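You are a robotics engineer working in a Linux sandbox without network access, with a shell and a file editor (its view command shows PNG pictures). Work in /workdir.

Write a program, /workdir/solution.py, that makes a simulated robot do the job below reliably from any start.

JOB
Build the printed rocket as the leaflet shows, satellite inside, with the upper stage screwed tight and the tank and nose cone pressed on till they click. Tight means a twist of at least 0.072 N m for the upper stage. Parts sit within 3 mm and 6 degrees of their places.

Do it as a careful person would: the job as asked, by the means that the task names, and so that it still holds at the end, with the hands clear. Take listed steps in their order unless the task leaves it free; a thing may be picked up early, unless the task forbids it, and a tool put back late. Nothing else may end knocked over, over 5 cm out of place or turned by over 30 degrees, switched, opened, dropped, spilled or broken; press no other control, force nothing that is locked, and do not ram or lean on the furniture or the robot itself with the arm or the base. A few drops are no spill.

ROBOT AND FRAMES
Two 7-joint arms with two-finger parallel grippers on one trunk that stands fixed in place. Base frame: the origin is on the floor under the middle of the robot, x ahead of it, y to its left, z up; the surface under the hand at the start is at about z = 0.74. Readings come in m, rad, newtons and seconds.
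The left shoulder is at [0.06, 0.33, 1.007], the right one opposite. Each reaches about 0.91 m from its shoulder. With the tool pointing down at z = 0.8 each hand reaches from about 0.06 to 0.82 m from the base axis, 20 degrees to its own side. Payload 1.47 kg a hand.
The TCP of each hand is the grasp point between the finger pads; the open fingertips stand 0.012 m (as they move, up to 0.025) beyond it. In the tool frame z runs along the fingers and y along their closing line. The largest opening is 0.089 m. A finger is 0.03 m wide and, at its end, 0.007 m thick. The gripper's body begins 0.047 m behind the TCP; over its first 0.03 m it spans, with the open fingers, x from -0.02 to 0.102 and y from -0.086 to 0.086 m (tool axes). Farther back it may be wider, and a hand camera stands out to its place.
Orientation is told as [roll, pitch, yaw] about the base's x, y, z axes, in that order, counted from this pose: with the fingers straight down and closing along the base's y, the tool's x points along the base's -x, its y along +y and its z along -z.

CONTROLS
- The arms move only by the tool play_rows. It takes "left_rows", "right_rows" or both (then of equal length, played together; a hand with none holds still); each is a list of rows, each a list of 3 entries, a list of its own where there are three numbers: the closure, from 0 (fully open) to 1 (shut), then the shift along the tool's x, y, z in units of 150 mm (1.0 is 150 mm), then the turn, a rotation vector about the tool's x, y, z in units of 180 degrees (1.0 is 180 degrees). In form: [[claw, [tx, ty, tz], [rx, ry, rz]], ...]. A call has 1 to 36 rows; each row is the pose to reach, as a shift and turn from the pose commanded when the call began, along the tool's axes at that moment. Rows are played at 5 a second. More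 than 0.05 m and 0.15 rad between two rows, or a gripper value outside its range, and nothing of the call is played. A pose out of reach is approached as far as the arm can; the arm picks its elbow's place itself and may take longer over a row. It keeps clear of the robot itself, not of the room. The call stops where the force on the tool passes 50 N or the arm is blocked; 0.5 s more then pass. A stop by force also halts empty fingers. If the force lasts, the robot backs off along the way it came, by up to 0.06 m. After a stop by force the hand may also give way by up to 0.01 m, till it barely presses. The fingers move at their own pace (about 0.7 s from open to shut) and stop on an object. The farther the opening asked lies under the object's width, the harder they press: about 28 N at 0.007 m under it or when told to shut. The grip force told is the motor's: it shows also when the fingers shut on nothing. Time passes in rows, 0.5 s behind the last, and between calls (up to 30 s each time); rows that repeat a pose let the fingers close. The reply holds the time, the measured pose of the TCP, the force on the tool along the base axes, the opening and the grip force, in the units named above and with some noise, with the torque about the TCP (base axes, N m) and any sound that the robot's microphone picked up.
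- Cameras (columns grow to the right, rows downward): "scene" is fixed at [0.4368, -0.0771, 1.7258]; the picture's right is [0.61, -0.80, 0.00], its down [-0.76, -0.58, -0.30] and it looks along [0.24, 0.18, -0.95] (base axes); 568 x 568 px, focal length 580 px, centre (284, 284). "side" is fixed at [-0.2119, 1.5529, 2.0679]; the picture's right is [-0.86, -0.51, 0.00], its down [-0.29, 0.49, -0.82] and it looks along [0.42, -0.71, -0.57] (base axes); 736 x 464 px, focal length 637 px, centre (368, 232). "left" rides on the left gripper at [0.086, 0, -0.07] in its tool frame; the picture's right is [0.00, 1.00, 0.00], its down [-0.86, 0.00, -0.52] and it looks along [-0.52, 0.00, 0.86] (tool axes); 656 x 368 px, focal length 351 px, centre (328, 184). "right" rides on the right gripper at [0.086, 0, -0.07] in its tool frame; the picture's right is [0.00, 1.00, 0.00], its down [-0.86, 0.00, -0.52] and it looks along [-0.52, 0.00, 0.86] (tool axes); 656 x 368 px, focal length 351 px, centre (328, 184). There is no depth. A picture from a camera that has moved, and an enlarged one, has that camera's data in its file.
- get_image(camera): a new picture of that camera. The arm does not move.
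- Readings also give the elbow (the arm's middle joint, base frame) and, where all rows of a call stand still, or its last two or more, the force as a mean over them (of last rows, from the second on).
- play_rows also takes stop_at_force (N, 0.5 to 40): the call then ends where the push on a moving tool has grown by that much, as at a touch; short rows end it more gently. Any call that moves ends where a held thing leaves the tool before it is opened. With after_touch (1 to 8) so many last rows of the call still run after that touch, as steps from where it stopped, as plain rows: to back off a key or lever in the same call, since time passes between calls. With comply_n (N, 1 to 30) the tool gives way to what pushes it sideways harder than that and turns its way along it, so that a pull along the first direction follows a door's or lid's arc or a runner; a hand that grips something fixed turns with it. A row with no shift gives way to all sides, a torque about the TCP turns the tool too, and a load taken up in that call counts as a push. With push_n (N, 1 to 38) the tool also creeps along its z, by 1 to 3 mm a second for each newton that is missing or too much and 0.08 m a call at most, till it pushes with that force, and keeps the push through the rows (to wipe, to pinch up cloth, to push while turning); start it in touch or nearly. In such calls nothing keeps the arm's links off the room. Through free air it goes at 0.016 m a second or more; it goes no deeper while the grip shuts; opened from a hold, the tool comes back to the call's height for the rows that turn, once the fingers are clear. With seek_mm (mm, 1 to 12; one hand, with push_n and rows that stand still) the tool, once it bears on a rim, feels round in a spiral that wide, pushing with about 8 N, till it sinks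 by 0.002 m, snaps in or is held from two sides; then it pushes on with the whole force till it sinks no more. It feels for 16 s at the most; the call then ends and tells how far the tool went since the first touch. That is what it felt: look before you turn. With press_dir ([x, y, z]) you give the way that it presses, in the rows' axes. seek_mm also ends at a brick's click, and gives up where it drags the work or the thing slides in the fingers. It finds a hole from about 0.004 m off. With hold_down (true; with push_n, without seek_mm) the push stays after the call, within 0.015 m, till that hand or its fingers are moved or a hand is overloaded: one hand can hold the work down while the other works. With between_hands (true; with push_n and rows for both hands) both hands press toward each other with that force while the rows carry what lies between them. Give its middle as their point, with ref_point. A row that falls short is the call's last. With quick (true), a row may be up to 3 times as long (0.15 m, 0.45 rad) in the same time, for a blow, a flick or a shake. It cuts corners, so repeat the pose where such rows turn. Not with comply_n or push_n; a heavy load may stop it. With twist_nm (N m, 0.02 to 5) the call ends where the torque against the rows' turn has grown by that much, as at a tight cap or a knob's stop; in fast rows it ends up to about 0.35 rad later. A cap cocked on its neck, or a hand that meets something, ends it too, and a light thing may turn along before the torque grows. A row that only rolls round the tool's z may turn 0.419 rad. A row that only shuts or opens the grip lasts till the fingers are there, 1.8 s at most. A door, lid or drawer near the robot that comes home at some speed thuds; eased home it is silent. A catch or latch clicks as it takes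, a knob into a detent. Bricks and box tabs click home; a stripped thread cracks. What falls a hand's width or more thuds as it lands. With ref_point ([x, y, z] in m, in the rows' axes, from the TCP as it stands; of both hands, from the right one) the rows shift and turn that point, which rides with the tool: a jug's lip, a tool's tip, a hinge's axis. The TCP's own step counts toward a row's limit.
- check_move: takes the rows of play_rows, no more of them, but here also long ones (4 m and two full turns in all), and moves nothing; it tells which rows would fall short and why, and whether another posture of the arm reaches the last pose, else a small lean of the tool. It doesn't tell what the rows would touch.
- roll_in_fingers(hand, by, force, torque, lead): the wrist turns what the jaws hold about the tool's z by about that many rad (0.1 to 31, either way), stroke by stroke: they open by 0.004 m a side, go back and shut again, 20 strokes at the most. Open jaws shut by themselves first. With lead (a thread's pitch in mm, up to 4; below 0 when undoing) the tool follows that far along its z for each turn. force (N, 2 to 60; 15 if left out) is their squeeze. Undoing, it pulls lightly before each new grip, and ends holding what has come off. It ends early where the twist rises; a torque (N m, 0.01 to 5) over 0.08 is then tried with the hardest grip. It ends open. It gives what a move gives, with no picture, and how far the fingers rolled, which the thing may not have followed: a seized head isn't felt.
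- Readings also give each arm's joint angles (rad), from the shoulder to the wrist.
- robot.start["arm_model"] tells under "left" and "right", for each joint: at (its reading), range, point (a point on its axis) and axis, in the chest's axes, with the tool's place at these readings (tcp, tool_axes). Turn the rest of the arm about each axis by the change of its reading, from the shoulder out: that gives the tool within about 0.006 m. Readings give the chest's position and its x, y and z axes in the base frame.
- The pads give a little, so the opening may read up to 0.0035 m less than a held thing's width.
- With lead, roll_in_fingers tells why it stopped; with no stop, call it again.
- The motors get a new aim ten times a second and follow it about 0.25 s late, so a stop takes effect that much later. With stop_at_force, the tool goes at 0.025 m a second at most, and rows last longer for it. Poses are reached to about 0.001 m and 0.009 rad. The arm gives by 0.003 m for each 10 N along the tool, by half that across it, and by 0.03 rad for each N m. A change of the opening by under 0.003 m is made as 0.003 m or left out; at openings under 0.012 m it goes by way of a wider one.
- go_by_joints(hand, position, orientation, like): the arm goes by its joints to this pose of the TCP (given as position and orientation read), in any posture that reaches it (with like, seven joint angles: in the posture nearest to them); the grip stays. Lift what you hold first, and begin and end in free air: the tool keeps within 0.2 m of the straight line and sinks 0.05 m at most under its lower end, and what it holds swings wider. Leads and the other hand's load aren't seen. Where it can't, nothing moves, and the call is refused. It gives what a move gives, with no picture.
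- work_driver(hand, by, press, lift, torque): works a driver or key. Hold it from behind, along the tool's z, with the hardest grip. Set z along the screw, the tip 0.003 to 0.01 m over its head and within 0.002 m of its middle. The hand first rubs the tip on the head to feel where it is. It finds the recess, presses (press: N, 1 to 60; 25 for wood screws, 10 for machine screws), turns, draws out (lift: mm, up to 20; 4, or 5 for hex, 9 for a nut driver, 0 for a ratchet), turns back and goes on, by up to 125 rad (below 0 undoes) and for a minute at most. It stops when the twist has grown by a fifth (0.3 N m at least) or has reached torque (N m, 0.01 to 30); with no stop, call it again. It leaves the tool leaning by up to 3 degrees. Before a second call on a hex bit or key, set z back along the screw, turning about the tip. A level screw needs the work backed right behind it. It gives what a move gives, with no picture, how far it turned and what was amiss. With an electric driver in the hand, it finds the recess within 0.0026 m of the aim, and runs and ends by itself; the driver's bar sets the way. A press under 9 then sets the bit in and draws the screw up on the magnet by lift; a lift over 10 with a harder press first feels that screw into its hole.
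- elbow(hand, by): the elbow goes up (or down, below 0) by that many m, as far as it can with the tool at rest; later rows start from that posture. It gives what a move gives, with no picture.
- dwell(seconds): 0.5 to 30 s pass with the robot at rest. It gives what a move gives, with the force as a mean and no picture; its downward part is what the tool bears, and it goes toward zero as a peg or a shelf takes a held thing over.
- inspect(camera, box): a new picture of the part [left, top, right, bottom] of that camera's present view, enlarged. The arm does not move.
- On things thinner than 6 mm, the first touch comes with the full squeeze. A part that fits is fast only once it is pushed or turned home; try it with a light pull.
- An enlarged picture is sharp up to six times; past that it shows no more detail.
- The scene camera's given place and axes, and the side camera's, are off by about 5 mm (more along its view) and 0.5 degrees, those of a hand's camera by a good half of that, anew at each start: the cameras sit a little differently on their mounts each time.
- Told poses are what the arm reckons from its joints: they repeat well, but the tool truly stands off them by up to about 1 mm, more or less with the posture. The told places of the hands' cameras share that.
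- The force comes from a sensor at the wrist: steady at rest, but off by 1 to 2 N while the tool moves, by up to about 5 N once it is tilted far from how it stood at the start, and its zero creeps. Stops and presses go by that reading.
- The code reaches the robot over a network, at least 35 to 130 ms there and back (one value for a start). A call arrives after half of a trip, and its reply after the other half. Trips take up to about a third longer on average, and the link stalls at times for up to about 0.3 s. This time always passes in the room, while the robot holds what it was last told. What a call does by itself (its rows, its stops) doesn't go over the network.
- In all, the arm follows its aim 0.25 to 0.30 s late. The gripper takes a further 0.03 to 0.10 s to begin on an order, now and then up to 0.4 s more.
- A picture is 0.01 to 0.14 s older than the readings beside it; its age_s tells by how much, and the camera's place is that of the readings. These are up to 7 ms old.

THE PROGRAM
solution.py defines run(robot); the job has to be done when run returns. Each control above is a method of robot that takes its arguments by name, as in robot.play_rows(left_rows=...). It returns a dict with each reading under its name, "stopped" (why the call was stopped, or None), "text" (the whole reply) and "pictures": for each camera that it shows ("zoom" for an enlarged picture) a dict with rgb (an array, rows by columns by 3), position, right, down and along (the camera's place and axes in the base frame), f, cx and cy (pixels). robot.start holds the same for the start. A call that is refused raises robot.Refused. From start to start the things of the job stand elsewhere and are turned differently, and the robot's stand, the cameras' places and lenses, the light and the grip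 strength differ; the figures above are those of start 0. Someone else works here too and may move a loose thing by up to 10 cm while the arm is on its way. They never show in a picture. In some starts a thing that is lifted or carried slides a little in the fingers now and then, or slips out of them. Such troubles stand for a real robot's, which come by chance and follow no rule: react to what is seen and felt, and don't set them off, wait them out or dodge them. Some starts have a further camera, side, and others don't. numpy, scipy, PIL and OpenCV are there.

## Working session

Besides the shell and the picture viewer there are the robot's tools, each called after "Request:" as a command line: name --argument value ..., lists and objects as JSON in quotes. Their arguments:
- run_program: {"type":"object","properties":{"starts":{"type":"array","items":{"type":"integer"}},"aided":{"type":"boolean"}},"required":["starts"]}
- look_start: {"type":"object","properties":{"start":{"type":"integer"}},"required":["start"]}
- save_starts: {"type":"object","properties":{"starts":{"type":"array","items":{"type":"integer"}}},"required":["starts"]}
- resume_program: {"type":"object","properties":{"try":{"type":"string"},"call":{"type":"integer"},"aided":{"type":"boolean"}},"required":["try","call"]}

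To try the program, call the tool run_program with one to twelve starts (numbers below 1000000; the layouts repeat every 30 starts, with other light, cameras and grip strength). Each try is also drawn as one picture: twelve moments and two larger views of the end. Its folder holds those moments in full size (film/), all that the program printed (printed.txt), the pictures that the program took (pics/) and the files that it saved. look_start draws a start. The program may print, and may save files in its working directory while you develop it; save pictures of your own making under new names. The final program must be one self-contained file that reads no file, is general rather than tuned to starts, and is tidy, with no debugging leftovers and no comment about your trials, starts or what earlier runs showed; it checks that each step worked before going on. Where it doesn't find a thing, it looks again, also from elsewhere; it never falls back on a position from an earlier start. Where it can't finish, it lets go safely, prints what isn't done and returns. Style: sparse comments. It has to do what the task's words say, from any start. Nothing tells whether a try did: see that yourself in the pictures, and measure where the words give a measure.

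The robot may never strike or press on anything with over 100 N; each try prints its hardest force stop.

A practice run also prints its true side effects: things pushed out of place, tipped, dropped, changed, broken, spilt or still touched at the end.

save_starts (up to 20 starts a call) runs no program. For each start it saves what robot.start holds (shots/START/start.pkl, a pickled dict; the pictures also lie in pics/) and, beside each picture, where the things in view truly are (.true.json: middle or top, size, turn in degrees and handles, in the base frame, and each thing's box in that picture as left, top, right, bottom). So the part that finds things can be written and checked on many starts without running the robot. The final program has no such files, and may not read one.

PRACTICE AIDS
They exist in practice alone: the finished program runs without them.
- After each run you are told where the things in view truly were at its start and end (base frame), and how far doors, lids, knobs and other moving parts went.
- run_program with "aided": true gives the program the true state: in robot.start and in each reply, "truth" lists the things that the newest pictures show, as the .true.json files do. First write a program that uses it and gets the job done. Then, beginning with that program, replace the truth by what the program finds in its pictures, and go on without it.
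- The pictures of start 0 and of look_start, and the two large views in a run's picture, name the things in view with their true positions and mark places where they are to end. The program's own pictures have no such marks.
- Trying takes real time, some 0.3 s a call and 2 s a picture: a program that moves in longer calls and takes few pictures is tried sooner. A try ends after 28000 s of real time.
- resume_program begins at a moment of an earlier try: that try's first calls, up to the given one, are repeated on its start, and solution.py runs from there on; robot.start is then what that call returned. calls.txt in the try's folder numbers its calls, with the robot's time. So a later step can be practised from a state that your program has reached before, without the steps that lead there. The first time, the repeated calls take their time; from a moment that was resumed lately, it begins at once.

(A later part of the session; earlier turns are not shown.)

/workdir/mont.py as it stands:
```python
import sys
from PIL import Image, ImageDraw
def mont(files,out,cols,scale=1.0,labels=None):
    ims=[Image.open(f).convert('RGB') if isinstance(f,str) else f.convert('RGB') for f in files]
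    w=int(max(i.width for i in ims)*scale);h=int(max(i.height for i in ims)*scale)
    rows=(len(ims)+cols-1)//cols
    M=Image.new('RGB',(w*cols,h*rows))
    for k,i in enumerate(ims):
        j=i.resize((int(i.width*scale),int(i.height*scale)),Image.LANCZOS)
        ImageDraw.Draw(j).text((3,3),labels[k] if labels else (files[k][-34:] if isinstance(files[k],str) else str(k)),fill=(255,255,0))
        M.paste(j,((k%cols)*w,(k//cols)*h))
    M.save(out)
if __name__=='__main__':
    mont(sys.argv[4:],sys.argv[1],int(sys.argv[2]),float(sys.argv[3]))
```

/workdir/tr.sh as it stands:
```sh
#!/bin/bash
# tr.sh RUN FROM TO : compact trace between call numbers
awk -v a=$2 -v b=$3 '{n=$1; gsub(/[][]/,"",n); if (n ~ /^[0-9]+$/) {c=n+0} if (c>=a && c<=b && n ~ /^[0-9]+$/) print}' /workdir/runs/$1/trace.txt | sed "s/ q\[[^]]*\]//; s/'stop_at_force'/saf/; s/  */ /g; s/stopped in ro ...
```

View /workdir/runs/021_start1/film.png

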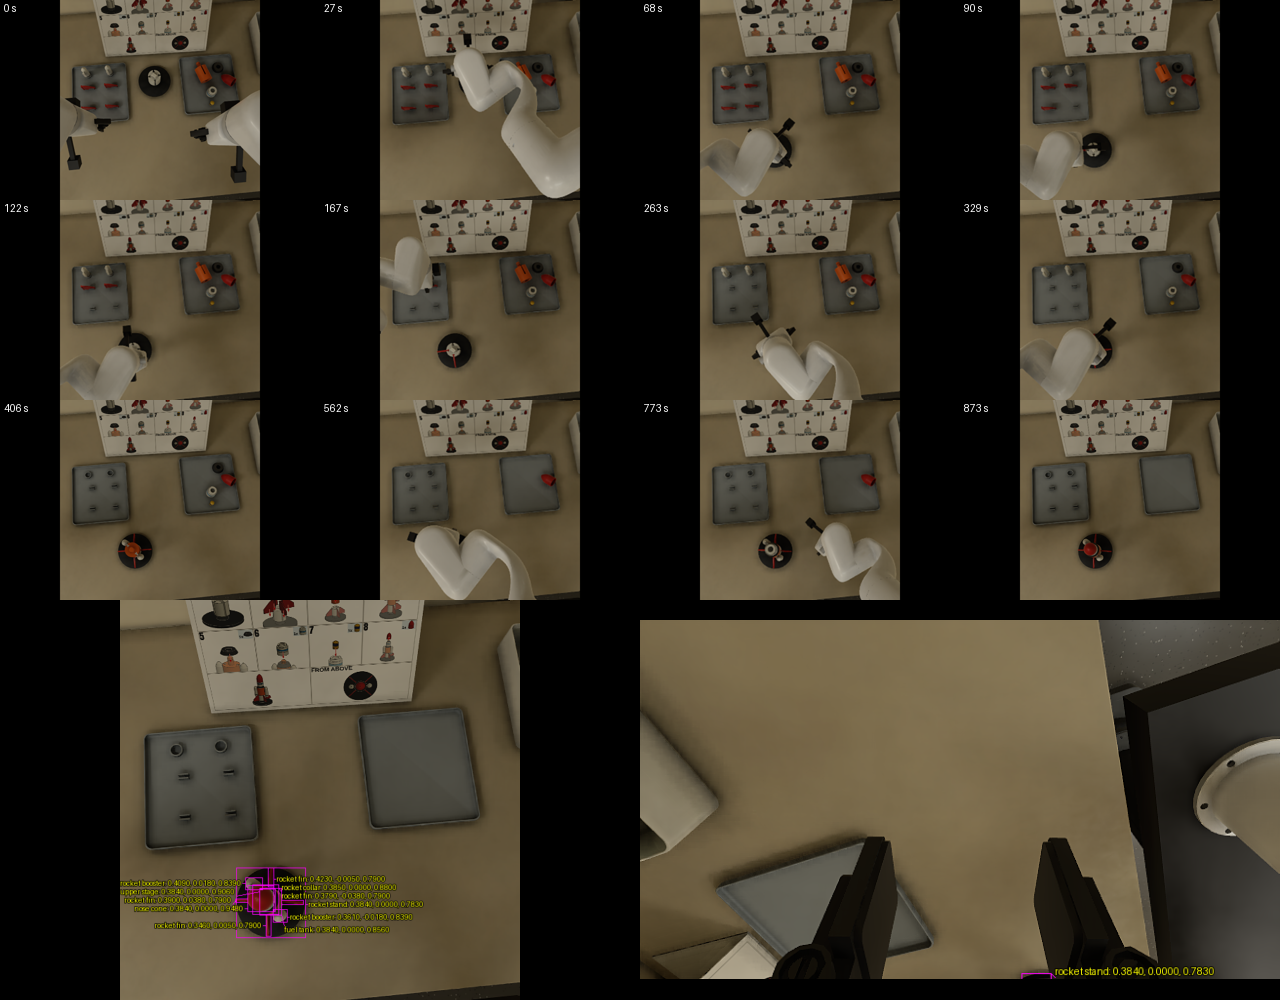

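```bash
cd /workdir; grep -E "^      [a-z]|refind stand" runs/021_start1/trace.txt | head -24 | cut -c1-150; ./tr.sh 021_start1 55 114 130 | grep -E "^\[|seek"; rm v/a.png; python3 mont.py v/a.png 2 1 runs/021_start1/o047.png runs/021_start1/o094.png runs/021_start1/o097.png runs/021_start1/o114.png
```

```text
      tray 0.89 [ 618.8 -298.4  751.7] [ 618.8 -298.4  744.7][ 0.  -0.1  0.1]
      tray 0.78 [620.6 138.1 741.7] [620.6 137.9 734.7][-1.1 -0.3 -0.1]
      stand 0.82 [647.3 -81.6 789.8] [646.9 -81.2 746.8][ 0.7 -0.1 48.2]
      tank 0.92 [ 666.7 -275.1  767.5] [ 626.9 -288.5  767.8][18.5 90.5 71. ]
      nose cone 0.77 [ 626.9 -374.2  761.6] [ 608.4 -397.1  763.7][51.1 94.  -0.2]
      satellite 0.80 [ 536.  -299.5  754.6] [ 536.  -299.5  742.6][-0.1 -0.   1.8]
      upper stage 0.72 [ 581.  -303.5  761.9] [ 581.  -303.4  741.9][ 0.3  0.1 -1.7]
      collar 0.80 [ 686.  -347.3  746.8] [ 686.  -347.2  740.8][ 0.4 -0.1 -2.7]
      fin 0.78 [558.1  92.  766.4] [557.9 115.7 744.1][ -0.3   0.5 -90. ]
      fin 0.77 [642.5  92.3 765.6] [642.4 116.  743.3][  0.    0.5 -89.7]
      fin 0.75 [558.4 182.7 765.8] [558.2 206.3 743.5][ -0.2   0.4 -89.9]
      fin 0.74 [642.7 182.7 765.7] [642.5 206.4 743.4][ -0.1   0.5 -89.8]
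      booster 0.72 [695.1  95.6 785.5] [699.7  95.9 744.4][0.4 0.4 0.1]
      booster 0.77 [695.2 185.8 785.8] [699.7 186.2 744.7][0.5 0.5 0.1]
[7] refind stand 0.86 moved [  9.93 -18.91  -2.03] 1.2 [ 657.3 -100.8  744.8][-0.4  0.3 48.2]
[10] refind stand 0.87 moved [-1.89 -1.04 -1.38] 0.5 [ 655.  -101.8  743.4][ 0.   0.5 48.3]
[20] refind stand 0.84 moved [-2.96 -2.71 -0.21] 0.3 [387.2  -2.8 743.6][ 0.   0.5 45.1]
[22] refind stand 0.86 moved [4.6  4.86 0.16] 0.8 [392.4   2.  743.8][-0.5 -0.  45.1]
[24] refind stand 0.82 moved [-5.78  3.45  0.07] 0.7 [386.5   6.  743.8][ 0.  -0.4 44.9]
[27] refind stand 0.79 moved [ 0.61  1.54 -3.32] 0.4 [388.6   3.2 736.7][-0.2 -0.3 45.1]
[29] refind stand 0.82 moved [-0.21 -0.21 -0.6 ] 0.4 [388.1   2.8 736.1][-0.1  0.2 45.1]
[31] refind stand 0.76 moved [-0.22  0.2   0.6 ] 0.3 [387.7   3.2 736.7][ 0.2  0.2 45.2]
      tray 0.92 [618.2 138.1 755.5] [618.2 138.2 748.5][ 0.9 -0.1  0.1]
      tray 0.89 [ 618.8 -298.5  751.5] [ 618.8 -298.5  744.5][-0.  -0.1  0.1]
[60] load fin 0.67 slid [-0.19 -0.62 3.5 ] [-0.16 0.66 0.33]
[60] rocket 0.77 moved [ 0.3 0.2 -0.3][ 0. -0.2 0.6]
[61] before [-0.3 -0.1 50.2][ 0.2 -0.1 -0.2]
[62] felt False [-0.9 -0.2 43.6][ 0.1 -0. -0.2] F [ 1.5 0.3 -1.2]
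 63 132.6 l play {'push_n': 5, 'seek_mm': 3, 'press_dir': [np.float64(0.003999989333341866), np.float64(-0.0019999826666989334), n
[63] before [-0.6 -0.2 2.7][ 0.3 1.4 -0.5]
[64] felt False [-0.6 0.1 2.7][ 0.3 1.4 -0.5] F [ 0.2 0.3 -0.1]
[66] load fin 0.70 slid [-0.23 -0.14 -0.14] [-0.01 0.17 0.13]
[66] rocket 0.75 moved [-0.2 -0.1 0.1][ 0. 0. -0.1]
[67] before [ 0.2 -0.4 49.6][ 0.1 -0. -0.1]
[68] felt False [-0.6 -0.4 27.3][ 0.3 0.1 -0.2] F [ 2. -0.4 -1.6]
[68] before [-0.6 -0.4 27.3][ 0.3 0.1 -0.2]
[69] felt False [-0.2 -0.2 20.5][ 0.1 0.3 -0.2] F [ 0.7 -0.3 -2.4]
[71] load fin 0.67 slid [0.12 0.49 0.6 ] [ 0.15 -2.26 -0.2 ]
[71] rocket 0.75 moved [-0.8 1. 0.2][ 0. -0. -0.1]
[72] before [ 0.3 0.3 50.4][-0.1 -0.1 0.2]
[73] felt True [-0.1 -0.1 0.9][-0.1 -0.1 0.2] F [ 0.5 0.1 -0.1]
[76] rocket 0.79 moved [-0. 0.1 -0.3][ 0. 0. -0.]
[79] refind fin 0.79 moved [-0.4 0.61 0.7 ] 1.3 [647.2 100.5 744.3][ 0. -0. -90.3]
[79] refind booster 0.75 moved [ 4.95 -14.53 -0.34] 0.7 [704.9 81. 744.1][ 0. -0.1 -0.1]
[82] refind fin 0.85 moved [ 0.01 0.17 -0.61] 0.2 [647.1 100.7 743.7][ -0. 0. -90.1]
[82] refind booster 0.70 moved [-0.14 0.18 0.06] 0.1 [704.8 81.2 744.2][ 0. -0. -0.2]
[82] grip fin [647.1 100.7 743.7][ -0. 0. -90.1] G [31.3 0. 48. ][180. 164. 180.] 18
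[87] load fin 0.74 slid [ 0.99 -0.32 -1.88] [-0.14 0.13 0.59]
[87] rocket 0.74 moved [ 0.1 -0. 0.1][0. 0. 0.2]
[88] before [ 0.5 -0.4 50.3][-0.1 0. 0.1]
[89] felt False [ 0.3 -0.3 46.7][-0.1 0. 0.1] F [ 0.4 0.8 -0.7]
 90 205.3 l play {'push_n': 5, 'seek_mm': 3, 'press_dir': [np.float64(-0.2725092262198798), np.float64(-0.0), np.float64(0.9621531
[90] before [ 0.9 -3.1 1.8][ 0.5 0.4 -0.3]
[91] felt True [ 0.9 -3.1 1.8][ 0.4 0.5 -0.3] F [ 1.3 0.4 -0.2]
[94] rocket 0.79 moved [-2.6 -0.1 -0.1][ 0. -0. -2.8]
[97] rocket 0.84 moved [-1.1 -0.9 -0.3][-0.1 0.1 -0.1]
[101] refind fin 0.84 moved [-0.66 0.46 0.37] 1.1 [646.8 190.6 743.9][ -0. -0. -90.2]
[101] refind booster 0.77 moved [ 4.38 -14.53 -0.79] 0.8 [704.5 171.3 744. ][-0. -0.1 -0.2]
[104] refind fin 0.80 moved [ 0.2 0.04 -0. ] 0.1 [647.1 190.7 743.9][ -0. 0. -90.3]
[104] refind booster 0.69 moved [ 0.24 -0.13 0.22] 0.1 [704.7 171.2 744.2][ 0. -0. -0.1]
[104] grip fin [647.1 190.7 743.9][ -0. 0. -90.3] G [31.3 0. 48. ][180. 164. 180.] 18
[109] load fin 0.75 slid [ 0.64 0.26 -0.3 ] [ 0.24 -0.16 -0.56]
[109] rocket 0.67 moved [1. 1.1 0.3][0.1 0.1 0.1]
[110] before [ 0.3 0.2 50.3][-0.1 0.1 0.1]
[111] felt True [-0.3 -0.5 0.3][-0.1 0.1 0.2] F [ 0.4 0.1 -0.3]
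[114] rocket 0.71 moved [-0.2 -0.1 -0.1][0. 0. 0.]
```

View /workdir/v/a.png

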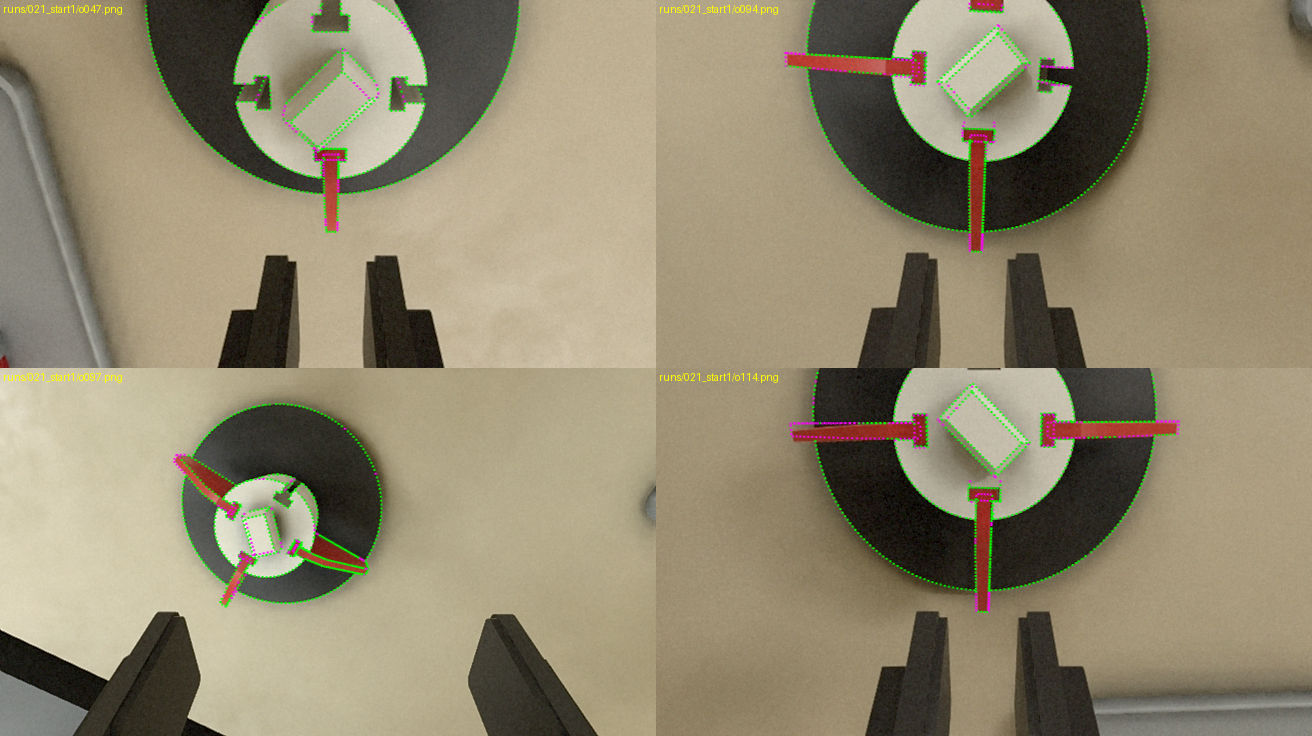

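```bash
cd /workdir; ls; wc -l src/*.py
```

```text
build.py
dev
ls_true.py
mont.py
pics
runs
shots
solution.py
src
src_bak1
start0
tr.sh
v
   19 src/s0_head.py
  182 src/s1_geom.py
  115 src/s2_parts.py
  273 src/s3_vision.py
  180 src/s4_arm.py
  122 src/s5_plan.py
  152 src/s6_job.py
  185 src/s7_hands.py
  242 src/s8_job.py
    7 src/s9_run.py
 1477 total
```

```bash
cd /workdir; cat src/s0_head.py src/s1_geom.py src/s2_parts.py
```

```text
"""Builds the printed rocket: fins, tank, boosters, collar, upper stage, satellite, nose cone.

Parts are found by fitting their edge models to the pictures. The stand is drawn to where
both hands reach it from above, and a part that lies is set upright by passing it from hand
to hand. Each part is measured in the fingers, felt into its place and checked there.
"""
from collections import namedtuple
from functools import cached_property, lru_cache
from itertools import chain, product

import cv2
import numpy as np
from scipy.optimize import least_squares
from scipy.spatial import cKDTree
from scipy.spatial.transform import Rotation

MM, DEG = 1e-3, np.pi / 180
EX, EY, EZ = np.eye(3)
TABLE = 0.74
# ---------------------------------------------------------------- geometry

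def rot(vector):
    return Rotation.from_rotvec(vector).as_matrix()


def rotvec(matrix):
    return Rotation.from_matrix(matrix).as_rotvec()


def pose(position=(0, 0, 0), axes=None):
    T = np.eye(4)
    T[:3, 3] = position
    if axes is not None:
        T[:3, :3] = axes
    return T


def frame(position, axes):
    return pose(position, Rotation.from_matrix(np.transpose(axes)).as_matrix())


def shift(x=0.0, y=0.0, z=0.0):
    return pose((x, y, z))


def turn(axis, angle):
    return pose(axes=rot(np.asarray(axis, float) * angle))


def inv(T):
    return pose(-T[:3, :3].T @ T[:3, 3], T[:3, :3].T)


def apply(T, points):
    return np.asarray(points) @ T[:3, :3].T + T[:3, 3]


def from_twist(twist):
    return pose(twist[:3], rot(twist[3:]))


def to_twist(T):
    return np.r_[T[:3, 3], rotvec(T[:3, :3])]


def norm(v):
    return np.linalg.norm(v, axis=-1)


def unit(v):
    return np.asarray(v, float) / norm(v)


def wrap(angle, period=2 * np.pi):
    return (angle + period / 2) % period - period / 2


def bearing(v):
    return float(np.arctan2(v[1], v[0]))


def angle_between(a, b):
    return float(np.arccos(np.clip(unit(a) @ unit(b), -1, 1)))


def apart(A, B):
    """Distance and angle between two poses."""
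    return norm(A[:3, 3] - B[:3, 3]), norm(rotvec(A[:3, :3].T @ B[:3, :3]))


def swing(a, b):
    """The smallest turn that takes direction a to direction b."""
    axis = np.cross(a, b)
    return turn(axis / (norm(axis) + 1e-12), angle_between(a, b))


def turned_about(point, R, T):
    return pose(point) @ R @ pose(-np.asarray(point)) @ T


def upright(T):
    """The pose set level on the table."""
    return shift(T[0, 3], T[1, 3], TABLE) @ turn(EZ, bearing(T[:3, 0]))


# ---------------------------------------------------------------- meshes

Shell = namedtuple('Shell', 'rings stripes seams', defaults=((), ()))


class Mesh:
    """Closed shells lofted through rings of points (mm). Stripes show as edges, seams never do."""

    def __init__(self, *shells):
        self.shells = shells
        vertices, faces, ring_of, stripes, seams = [], [], [], [], []
        for shell in shells:
            first, n = len(vertices), len(shell.rings[0])
            vertices.extend(np.concatenate(shell.rings))
            index = first + np.arange(len(shell.rings) * n).reshape(-1, n)
            faces += [list(index[0, ::-1]), list(index[-1])]
            for low, high in zip(index, index[1:]):
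                faces += [[low[i - 1], low[i], high[i], high[i - 1]] for i in range(n)]
            ring_of.extend(np.repeat(index[:, 0], n))
            stripes += [index[k, 0] for k in shell.stripes]
            seams += [index[k, 0] for k in shell.seams]
        self.vertices = np.array(vertices) * MM
        self.sides = np.array([(f[i - 1], f[i]) for f in faces for i in range(len(f))])
        self.side_face = np.array([k for k, f in enumerate(faces) for _ in f])
        self.anchors = self.vertices[[f[0] for f in faces]]
        normals = np.zeros((len(faces), 3))
        np.add.at(normals, self.side_face, np.cross(*self.vertices[self.sides.T]))
        self.normals = normals / (norm(normals)[:, None] + 1e-15)
        order = np.lexsort(np.sort(self.sides, axis=1).T)
        self.edges = self.sides[order[::2]]
        self.edge_faces = self.side_face[order].reshape(-1, 2)
        a, b = np.array(ring_of)[self.edges.T]
        bend = np.einsum('ij,ij->i', *self.normals[self.edge_faces.T])
        along = np.diff(self.vertices[self.edges], axis=1)[:, 0]
        convex = np.einsum('ij,ij->i', np.cross(*self.normals[self.edge_faces.T]), along) > 0
        self.creased = (convex & (bend < np.cos(38 * DEG))) | ((a == b) & np.isin(a, stripes))
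        self.shown = ~((a == b) & np.isin(a, seams))
        self.middle = (self.vertices.min(0) + self.vertices.max(0)) / 2
        self.radius = norm(self.vertices - self.middle).max()

    @cached_property
    def points(self):
        """Points along all edges, a few millimetres apart."""
        ends = self.vertices[self.edges]
        points = np.concatenate([np.linspace(a, b, int(norm(b - a) / 0.002) + 2) for a, b in ends])
        return points[np.unique(np.floor(points / 0.003), axis=0, return_index=True)[1]]

    def joined(self, other, T):
        """This mesh with another one set at a pose."""
        return Mesh(*self.shells, *[shell._replace(rings=apply(T, np.array(shell.rings) * MM) / MM) for shell in other.shells])

    def outline(self, eye):
        """Creases and contour edges that face an eye point given in the mesh's frame."""
        front = np.einsum('ij,ij->i', self.normals, eye - self.anchors) > 0
        a, b = front[self.edge_faces.T]
        return self.edges[self.shown & ((a != b) | (self.creased & a & b))]

    def hides(self, T, points):
        """Which camera-frame points lie behind the mesh, T being its pose in the camera."""
        vertices = apply(T, self.vertices)
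        hidden = np.zeros(len(points), bool)
        if vertices[:, 2].min() < 0.005:
            return hidden
        flat, q = vertices[:, :2] / vertices[:, 2:], points[:, :2] / points[:, 2:]
        near = np.flatnonzero(((q > flat.min(0)) & (q < flat.max(0))).all(axis=1))
        if not len(near):
            return hidden
        normals = self.normals @ T[:3, :3].T
        offsets = np.einsum('ij,ij->i', normals, apply(T, self.anchors))
        facing = offsets[self.side_face] < 0
        a, b = flat[self.sides[facing].T].astype(np.float32)
        front, starts = np.unique(self.side_face[facing], return_index=True)
        x, y = q[near].T.astype(np.float32)[:, :, None]
        slope = (b[:, 0] - a[:, 0]) / (b[:, 1] - a[:, 1] + 1e-12)
        crossed = ((a[:, 1] > y) != (b[:, 1] > y)) & (x < a[:, 0] + (y - a[:, 1]) * slope)
        inside = np.logical_xor.reduceat(crossed, starts, axis=1)
        height = points[near] @ normals[front].T - offsets[front]
        hidden[near] = (inside & (height < -0.05 * MM)).any(axis=1)
        return hidden


def lathe(profile, n=36, **marks):
    a = np.arange(n) * 2 * np.pi / n
    return Shell([np.c_[r * np.cos(a), r * np.sin(a), np.full(n, z)] for r, z in profile], **marks)


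def loft(*levels, **marks):
    return Shell([np.c_[np.array(outline, float), np.full(len(outline), z)] for outline, z in levels], **marks)


def rectangle(x0, x1, y0, y1):
    return [(x0, y0), (x1, y0), (x1, y1), (x0, y1)]


def block(x0, x1, y0, y1, z0, z1):
    return loft((rectangle(x0, x1, y0, y1), z0), (rectangle(x0, x1, y0, y1), z1))
# ---------------------------------------------------------------- the kit

def slotted(*angles):
    """Cross-section of a 48 mm body with T-slots."""
    outline, gap, span = [], np.arcsin(2.35 / 24), 2 * np.pi / len(angles)
    slot = np.array([18.9 - 2.35j, 18.9 - 4.35j, 15 - 4.35j, 15 + 4.35j, 18.9 + 4.35j, 18.9 + 2.35j])
    arc = 24 * np.exp(1j * np.linspace(gap, span - gap, 40 // len(angles)))
    for angle in angles:
        outline.extend(np.r_[slot, arc] * np.exp(1j * angle * DEG))
    return np.c_[np.real(outline), np.imag(outline)]


def rail(back, z0, z1):
    """The head of a T-rail, tapered at its lower end."""
    head = rectangle(back, back + 3.2, -4, 4)
    return loft((rectangle(back + 0.8, back + 2.4, -2.8, 2.8), z0), (head, z0 + 3), (head, z1))


def rounded(half_x, half_y, radius):
    arc = np.linspace(0, np.pi / 2, 6)
    return [(sx * (half_x - radius) + radius * np.cos(a), sy * (half_y - radius) + radius * np.sin(a))
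            for k, (sx, sy) in enumerate([(1, 1), (-1, 1), (-1, -1), (1, -1)]) for a in arc + k * np.pi / 2]


# A way to grip: a point of the part (mm) that lies `depth` behind the fingertips, the width
# there, and the tool's spins about the part's z and pitches about the closing line (degrees).
Hold = namedtuple('Hold', 'point depth width spins pitches')
ALL_ROUND, FROM_TOP, FROM_SIDE = range(0, 360, 10), (0, -8, 8, -16, 16, -26, 26), range(-70, -190, -11)


class Kind:
    """A sort of thing. `period` is the turn about its z after which it looks the same, 0 if round."""

    def __init__(self, name, mesh, colours, period, rests=(), holds=(), passes=()):
        self.name, self.mesh, self.colours, self.period = name, mesh, colours, period
        self.rests = [turn(EY, tilt * DEG) @ turn(EZ, spin * DEG) for tilt, spin in ((0, 0), *rests)]
        self.holds, self.passes = holds, passes


STAND = Kind('stand', Mesh(
    lathe([(64.9, 0), (64.9, 11)], n=72, seams=(0,)), loft((slotted(45, 135, 225, 315), 27), (slotted(45, 135, 225, 315), 74)),
    loft((rectangle(-10, 10, -6, 6), 74), (rectangle(-10, 10, -6, 6), 84), (rectangle(-8.5, 8.5, -4.5, 4.5), 86))),
    ('black',), np.pi, holds=[Hold((0, 0, 60), 17, 48, (0, 90, 180, 270), FROM_TOP)])
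FIN = Kind('fin', Mesh(
    Shell([np.array([(x, y, z) for x, z in [(1.6, 0), (47, 0), (47, 14.5), (19, 41), (9.7, 45), (1.6, 45)]]) for y in (2, -2)]),
    rail(0, 0, 45)),
    ('red',), 2 * np.pi, rests=[(90, 87), (90, -87), (-90, 0)],
    holds=[Hold((27, 0, 33), 9, 4, (0,), (0, 8, 16))],
    passes=[Hold((23.5, 0, 4), 2, 47, (90, 270), (-90,)), Hold((32, 0, 1), 12, 4, (0, 180), (-90,))])
BOOSTER = Kind('booster', Mesh(
    lathe([(10, 0), (10, 10), (10, 16), (10, 68), (7, 76), (2, 82)], n=24, stripes=(1, 2)),
    rail(-19.65, 36, 75), block(-18, -7, -2, 2, 36, 75)),
    ('white',), 2 * np.pi, rests=[(90, 62), (90, -62)],
    holds=[Hold((7, 0, 62), 12, 20, (0,), FROM_TOP)], passes=[Hold((0, 0, 18), 7, 20, ALL_ROUND, FROM_SIDE)])
TANK = Kind('tank', Mesh(
    lathe([(24, 0), (24, 20)], seams=(1,)), loft((slotted(0, 180), 20), (slotted(0, 180), 60), seams=(0,)),
    lathe([(8, 60), (8, 81), (6.3, 83.9)], n=24)),
    ('orange',), np.pi, rests=[(90, 0)],
    holds=[Hold((0, 0, 44), 14, 48, ALL_ROUND, FROM_TOP)], passes=[Hold((0, 0, 20), 10, 48, ALL_ROUND, FROM_SIDE)])
COLLAR = Kind('collar', Mesh(
    lathe([(8.35, 0), (24, 0), (18.65, 12), (9.2, 12), (8.35, 11.2), (8.35, 0.1)])),
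    ('black',), 0, holds=[Hold((0, 0, 2), 0.5, 47, ALL_ROUND, FROM_TOP[:5])])
UPPER = Kind('upper stage', Mesh(
    lathe([(19, 0), (19, 18), (19, 24.4), (19, 32), (15.4, 32), (15.4, 39.2), (14.6, 40), (9.2, 40), (8.35, 39.2),
           (8.35, 32)], stripes=(1, 2))),
    ('white', 'blue'), 0, rests=[(90, 0), (180, 0)],
    holds=[Hold((0, 0, 24), 10, 38, ALL_ROUND, (0,))], passes=[Hold((0, 0, 10), 8, 38, ALL_ROUND, FROM_SIDE)])
SATELLITE = Kind('satellite', Mesh(
    lathe([(8, 0), (8, 9), (8, 16.5), (8, 19.5), (5, 22.5), (0.3, 24)], n=24, stripes=(1, 2))),
    ('yellow', 'blue'), 0, rests=[(90, 0)],
    holds=[Hold((0, 0, 18), 5, 16, ALL_ROUND, FROM_TOP[:3])], passes=[Hold((0, 0, -7), 6, 16, ALL_ROUND, (-90,))])
CONE = Kind('nose cone', Mesh(
    lathe([(15.9, 20), (15.9, 0.8), (16.7, 0), (19, 0), (19, 26), (17.3, 35.9), (13.5, 45), (6.8, 54.8), (0.85, 59)])),
    ('red',), 0, rests=[(90, 0), (101, 0), (112, 0)],
    holds=[Hold((0, 0, 20), 9, 38, ALL_ROUND, FROM_TOP)], passes=[Hold((0, 0, 12), 8, 38, ALL_ROUND, FROM_SIDE)])
TRAY = Kind('tray', Mesh(loft((rounded(117.5, 107.5, 9), 0), (rounded(117.5, 107.5, 9), 14), seams=(0,))), ('grey',), np.pi)
KIT = {FIN: 4, TANK: 1, BOOSTER: 2, COLLAR: 1, UPPER: 1, SATELLITE: 1, CONE: 1}
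TRAY_FLOOR = 4 * MM


class Thing:
    def __init__(self, kind, T, quality=0.0, mesh=None):
        self.kind, self.mesh, self.T, self.quality = kind, mesh or kind.mesh, T, quality

    @property
    def middle(self):
        return apply(self.T, self.mesh.middle)

    @property
    def tilt(self):
        return angle_between(self.T[:3, 2], EZ)


# One step of the leaflet: the part, its places on the stand, and the heights above its place (mm)
# at which it is clear of everything, at which it enters, and at which it rests until it is fastened.
Step = namedtuple('Step', 'kind seats clear entry rest')


def seats(angles, radius, height):
    return [turn(EZ, a * DEG) @ shift(radius * MM, 0, height * MM) for a in angles]


STEPS = [
    *[Step(FIN, seats([a], 15.35, 28), 46, 46, 0) for a in (45, 135, 225, 315)],
    Step(TANK, seats((0, 180), 0, 74), 12, 12, 0.7),
    *[Step(BOOSTER, seats([a], 35, 58), 40, 40, 0) for a in (0, 180)],
    Step(COLLAR, seats(ALL_ROUND, 0, 134), 24, 24, 0),
    Step(UPPER, seats(ALL_ROUND, 0, 146), 12, 12, 6),
    Step(SATELLITE, seats(ALL_ROUND, 0, 178), 8, 8, 0),
    Step(CONE, seats(ALL_ROUND, 0, 178), 24, 8, 0.5)]


def hover_over(step):
    """Where a part waits before it goes in, seen from its seat."""
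    return shift(x=6 * MM * (step.kind in (FIN, BOOSTER)), z=(step.clear + 10) * MM)
```

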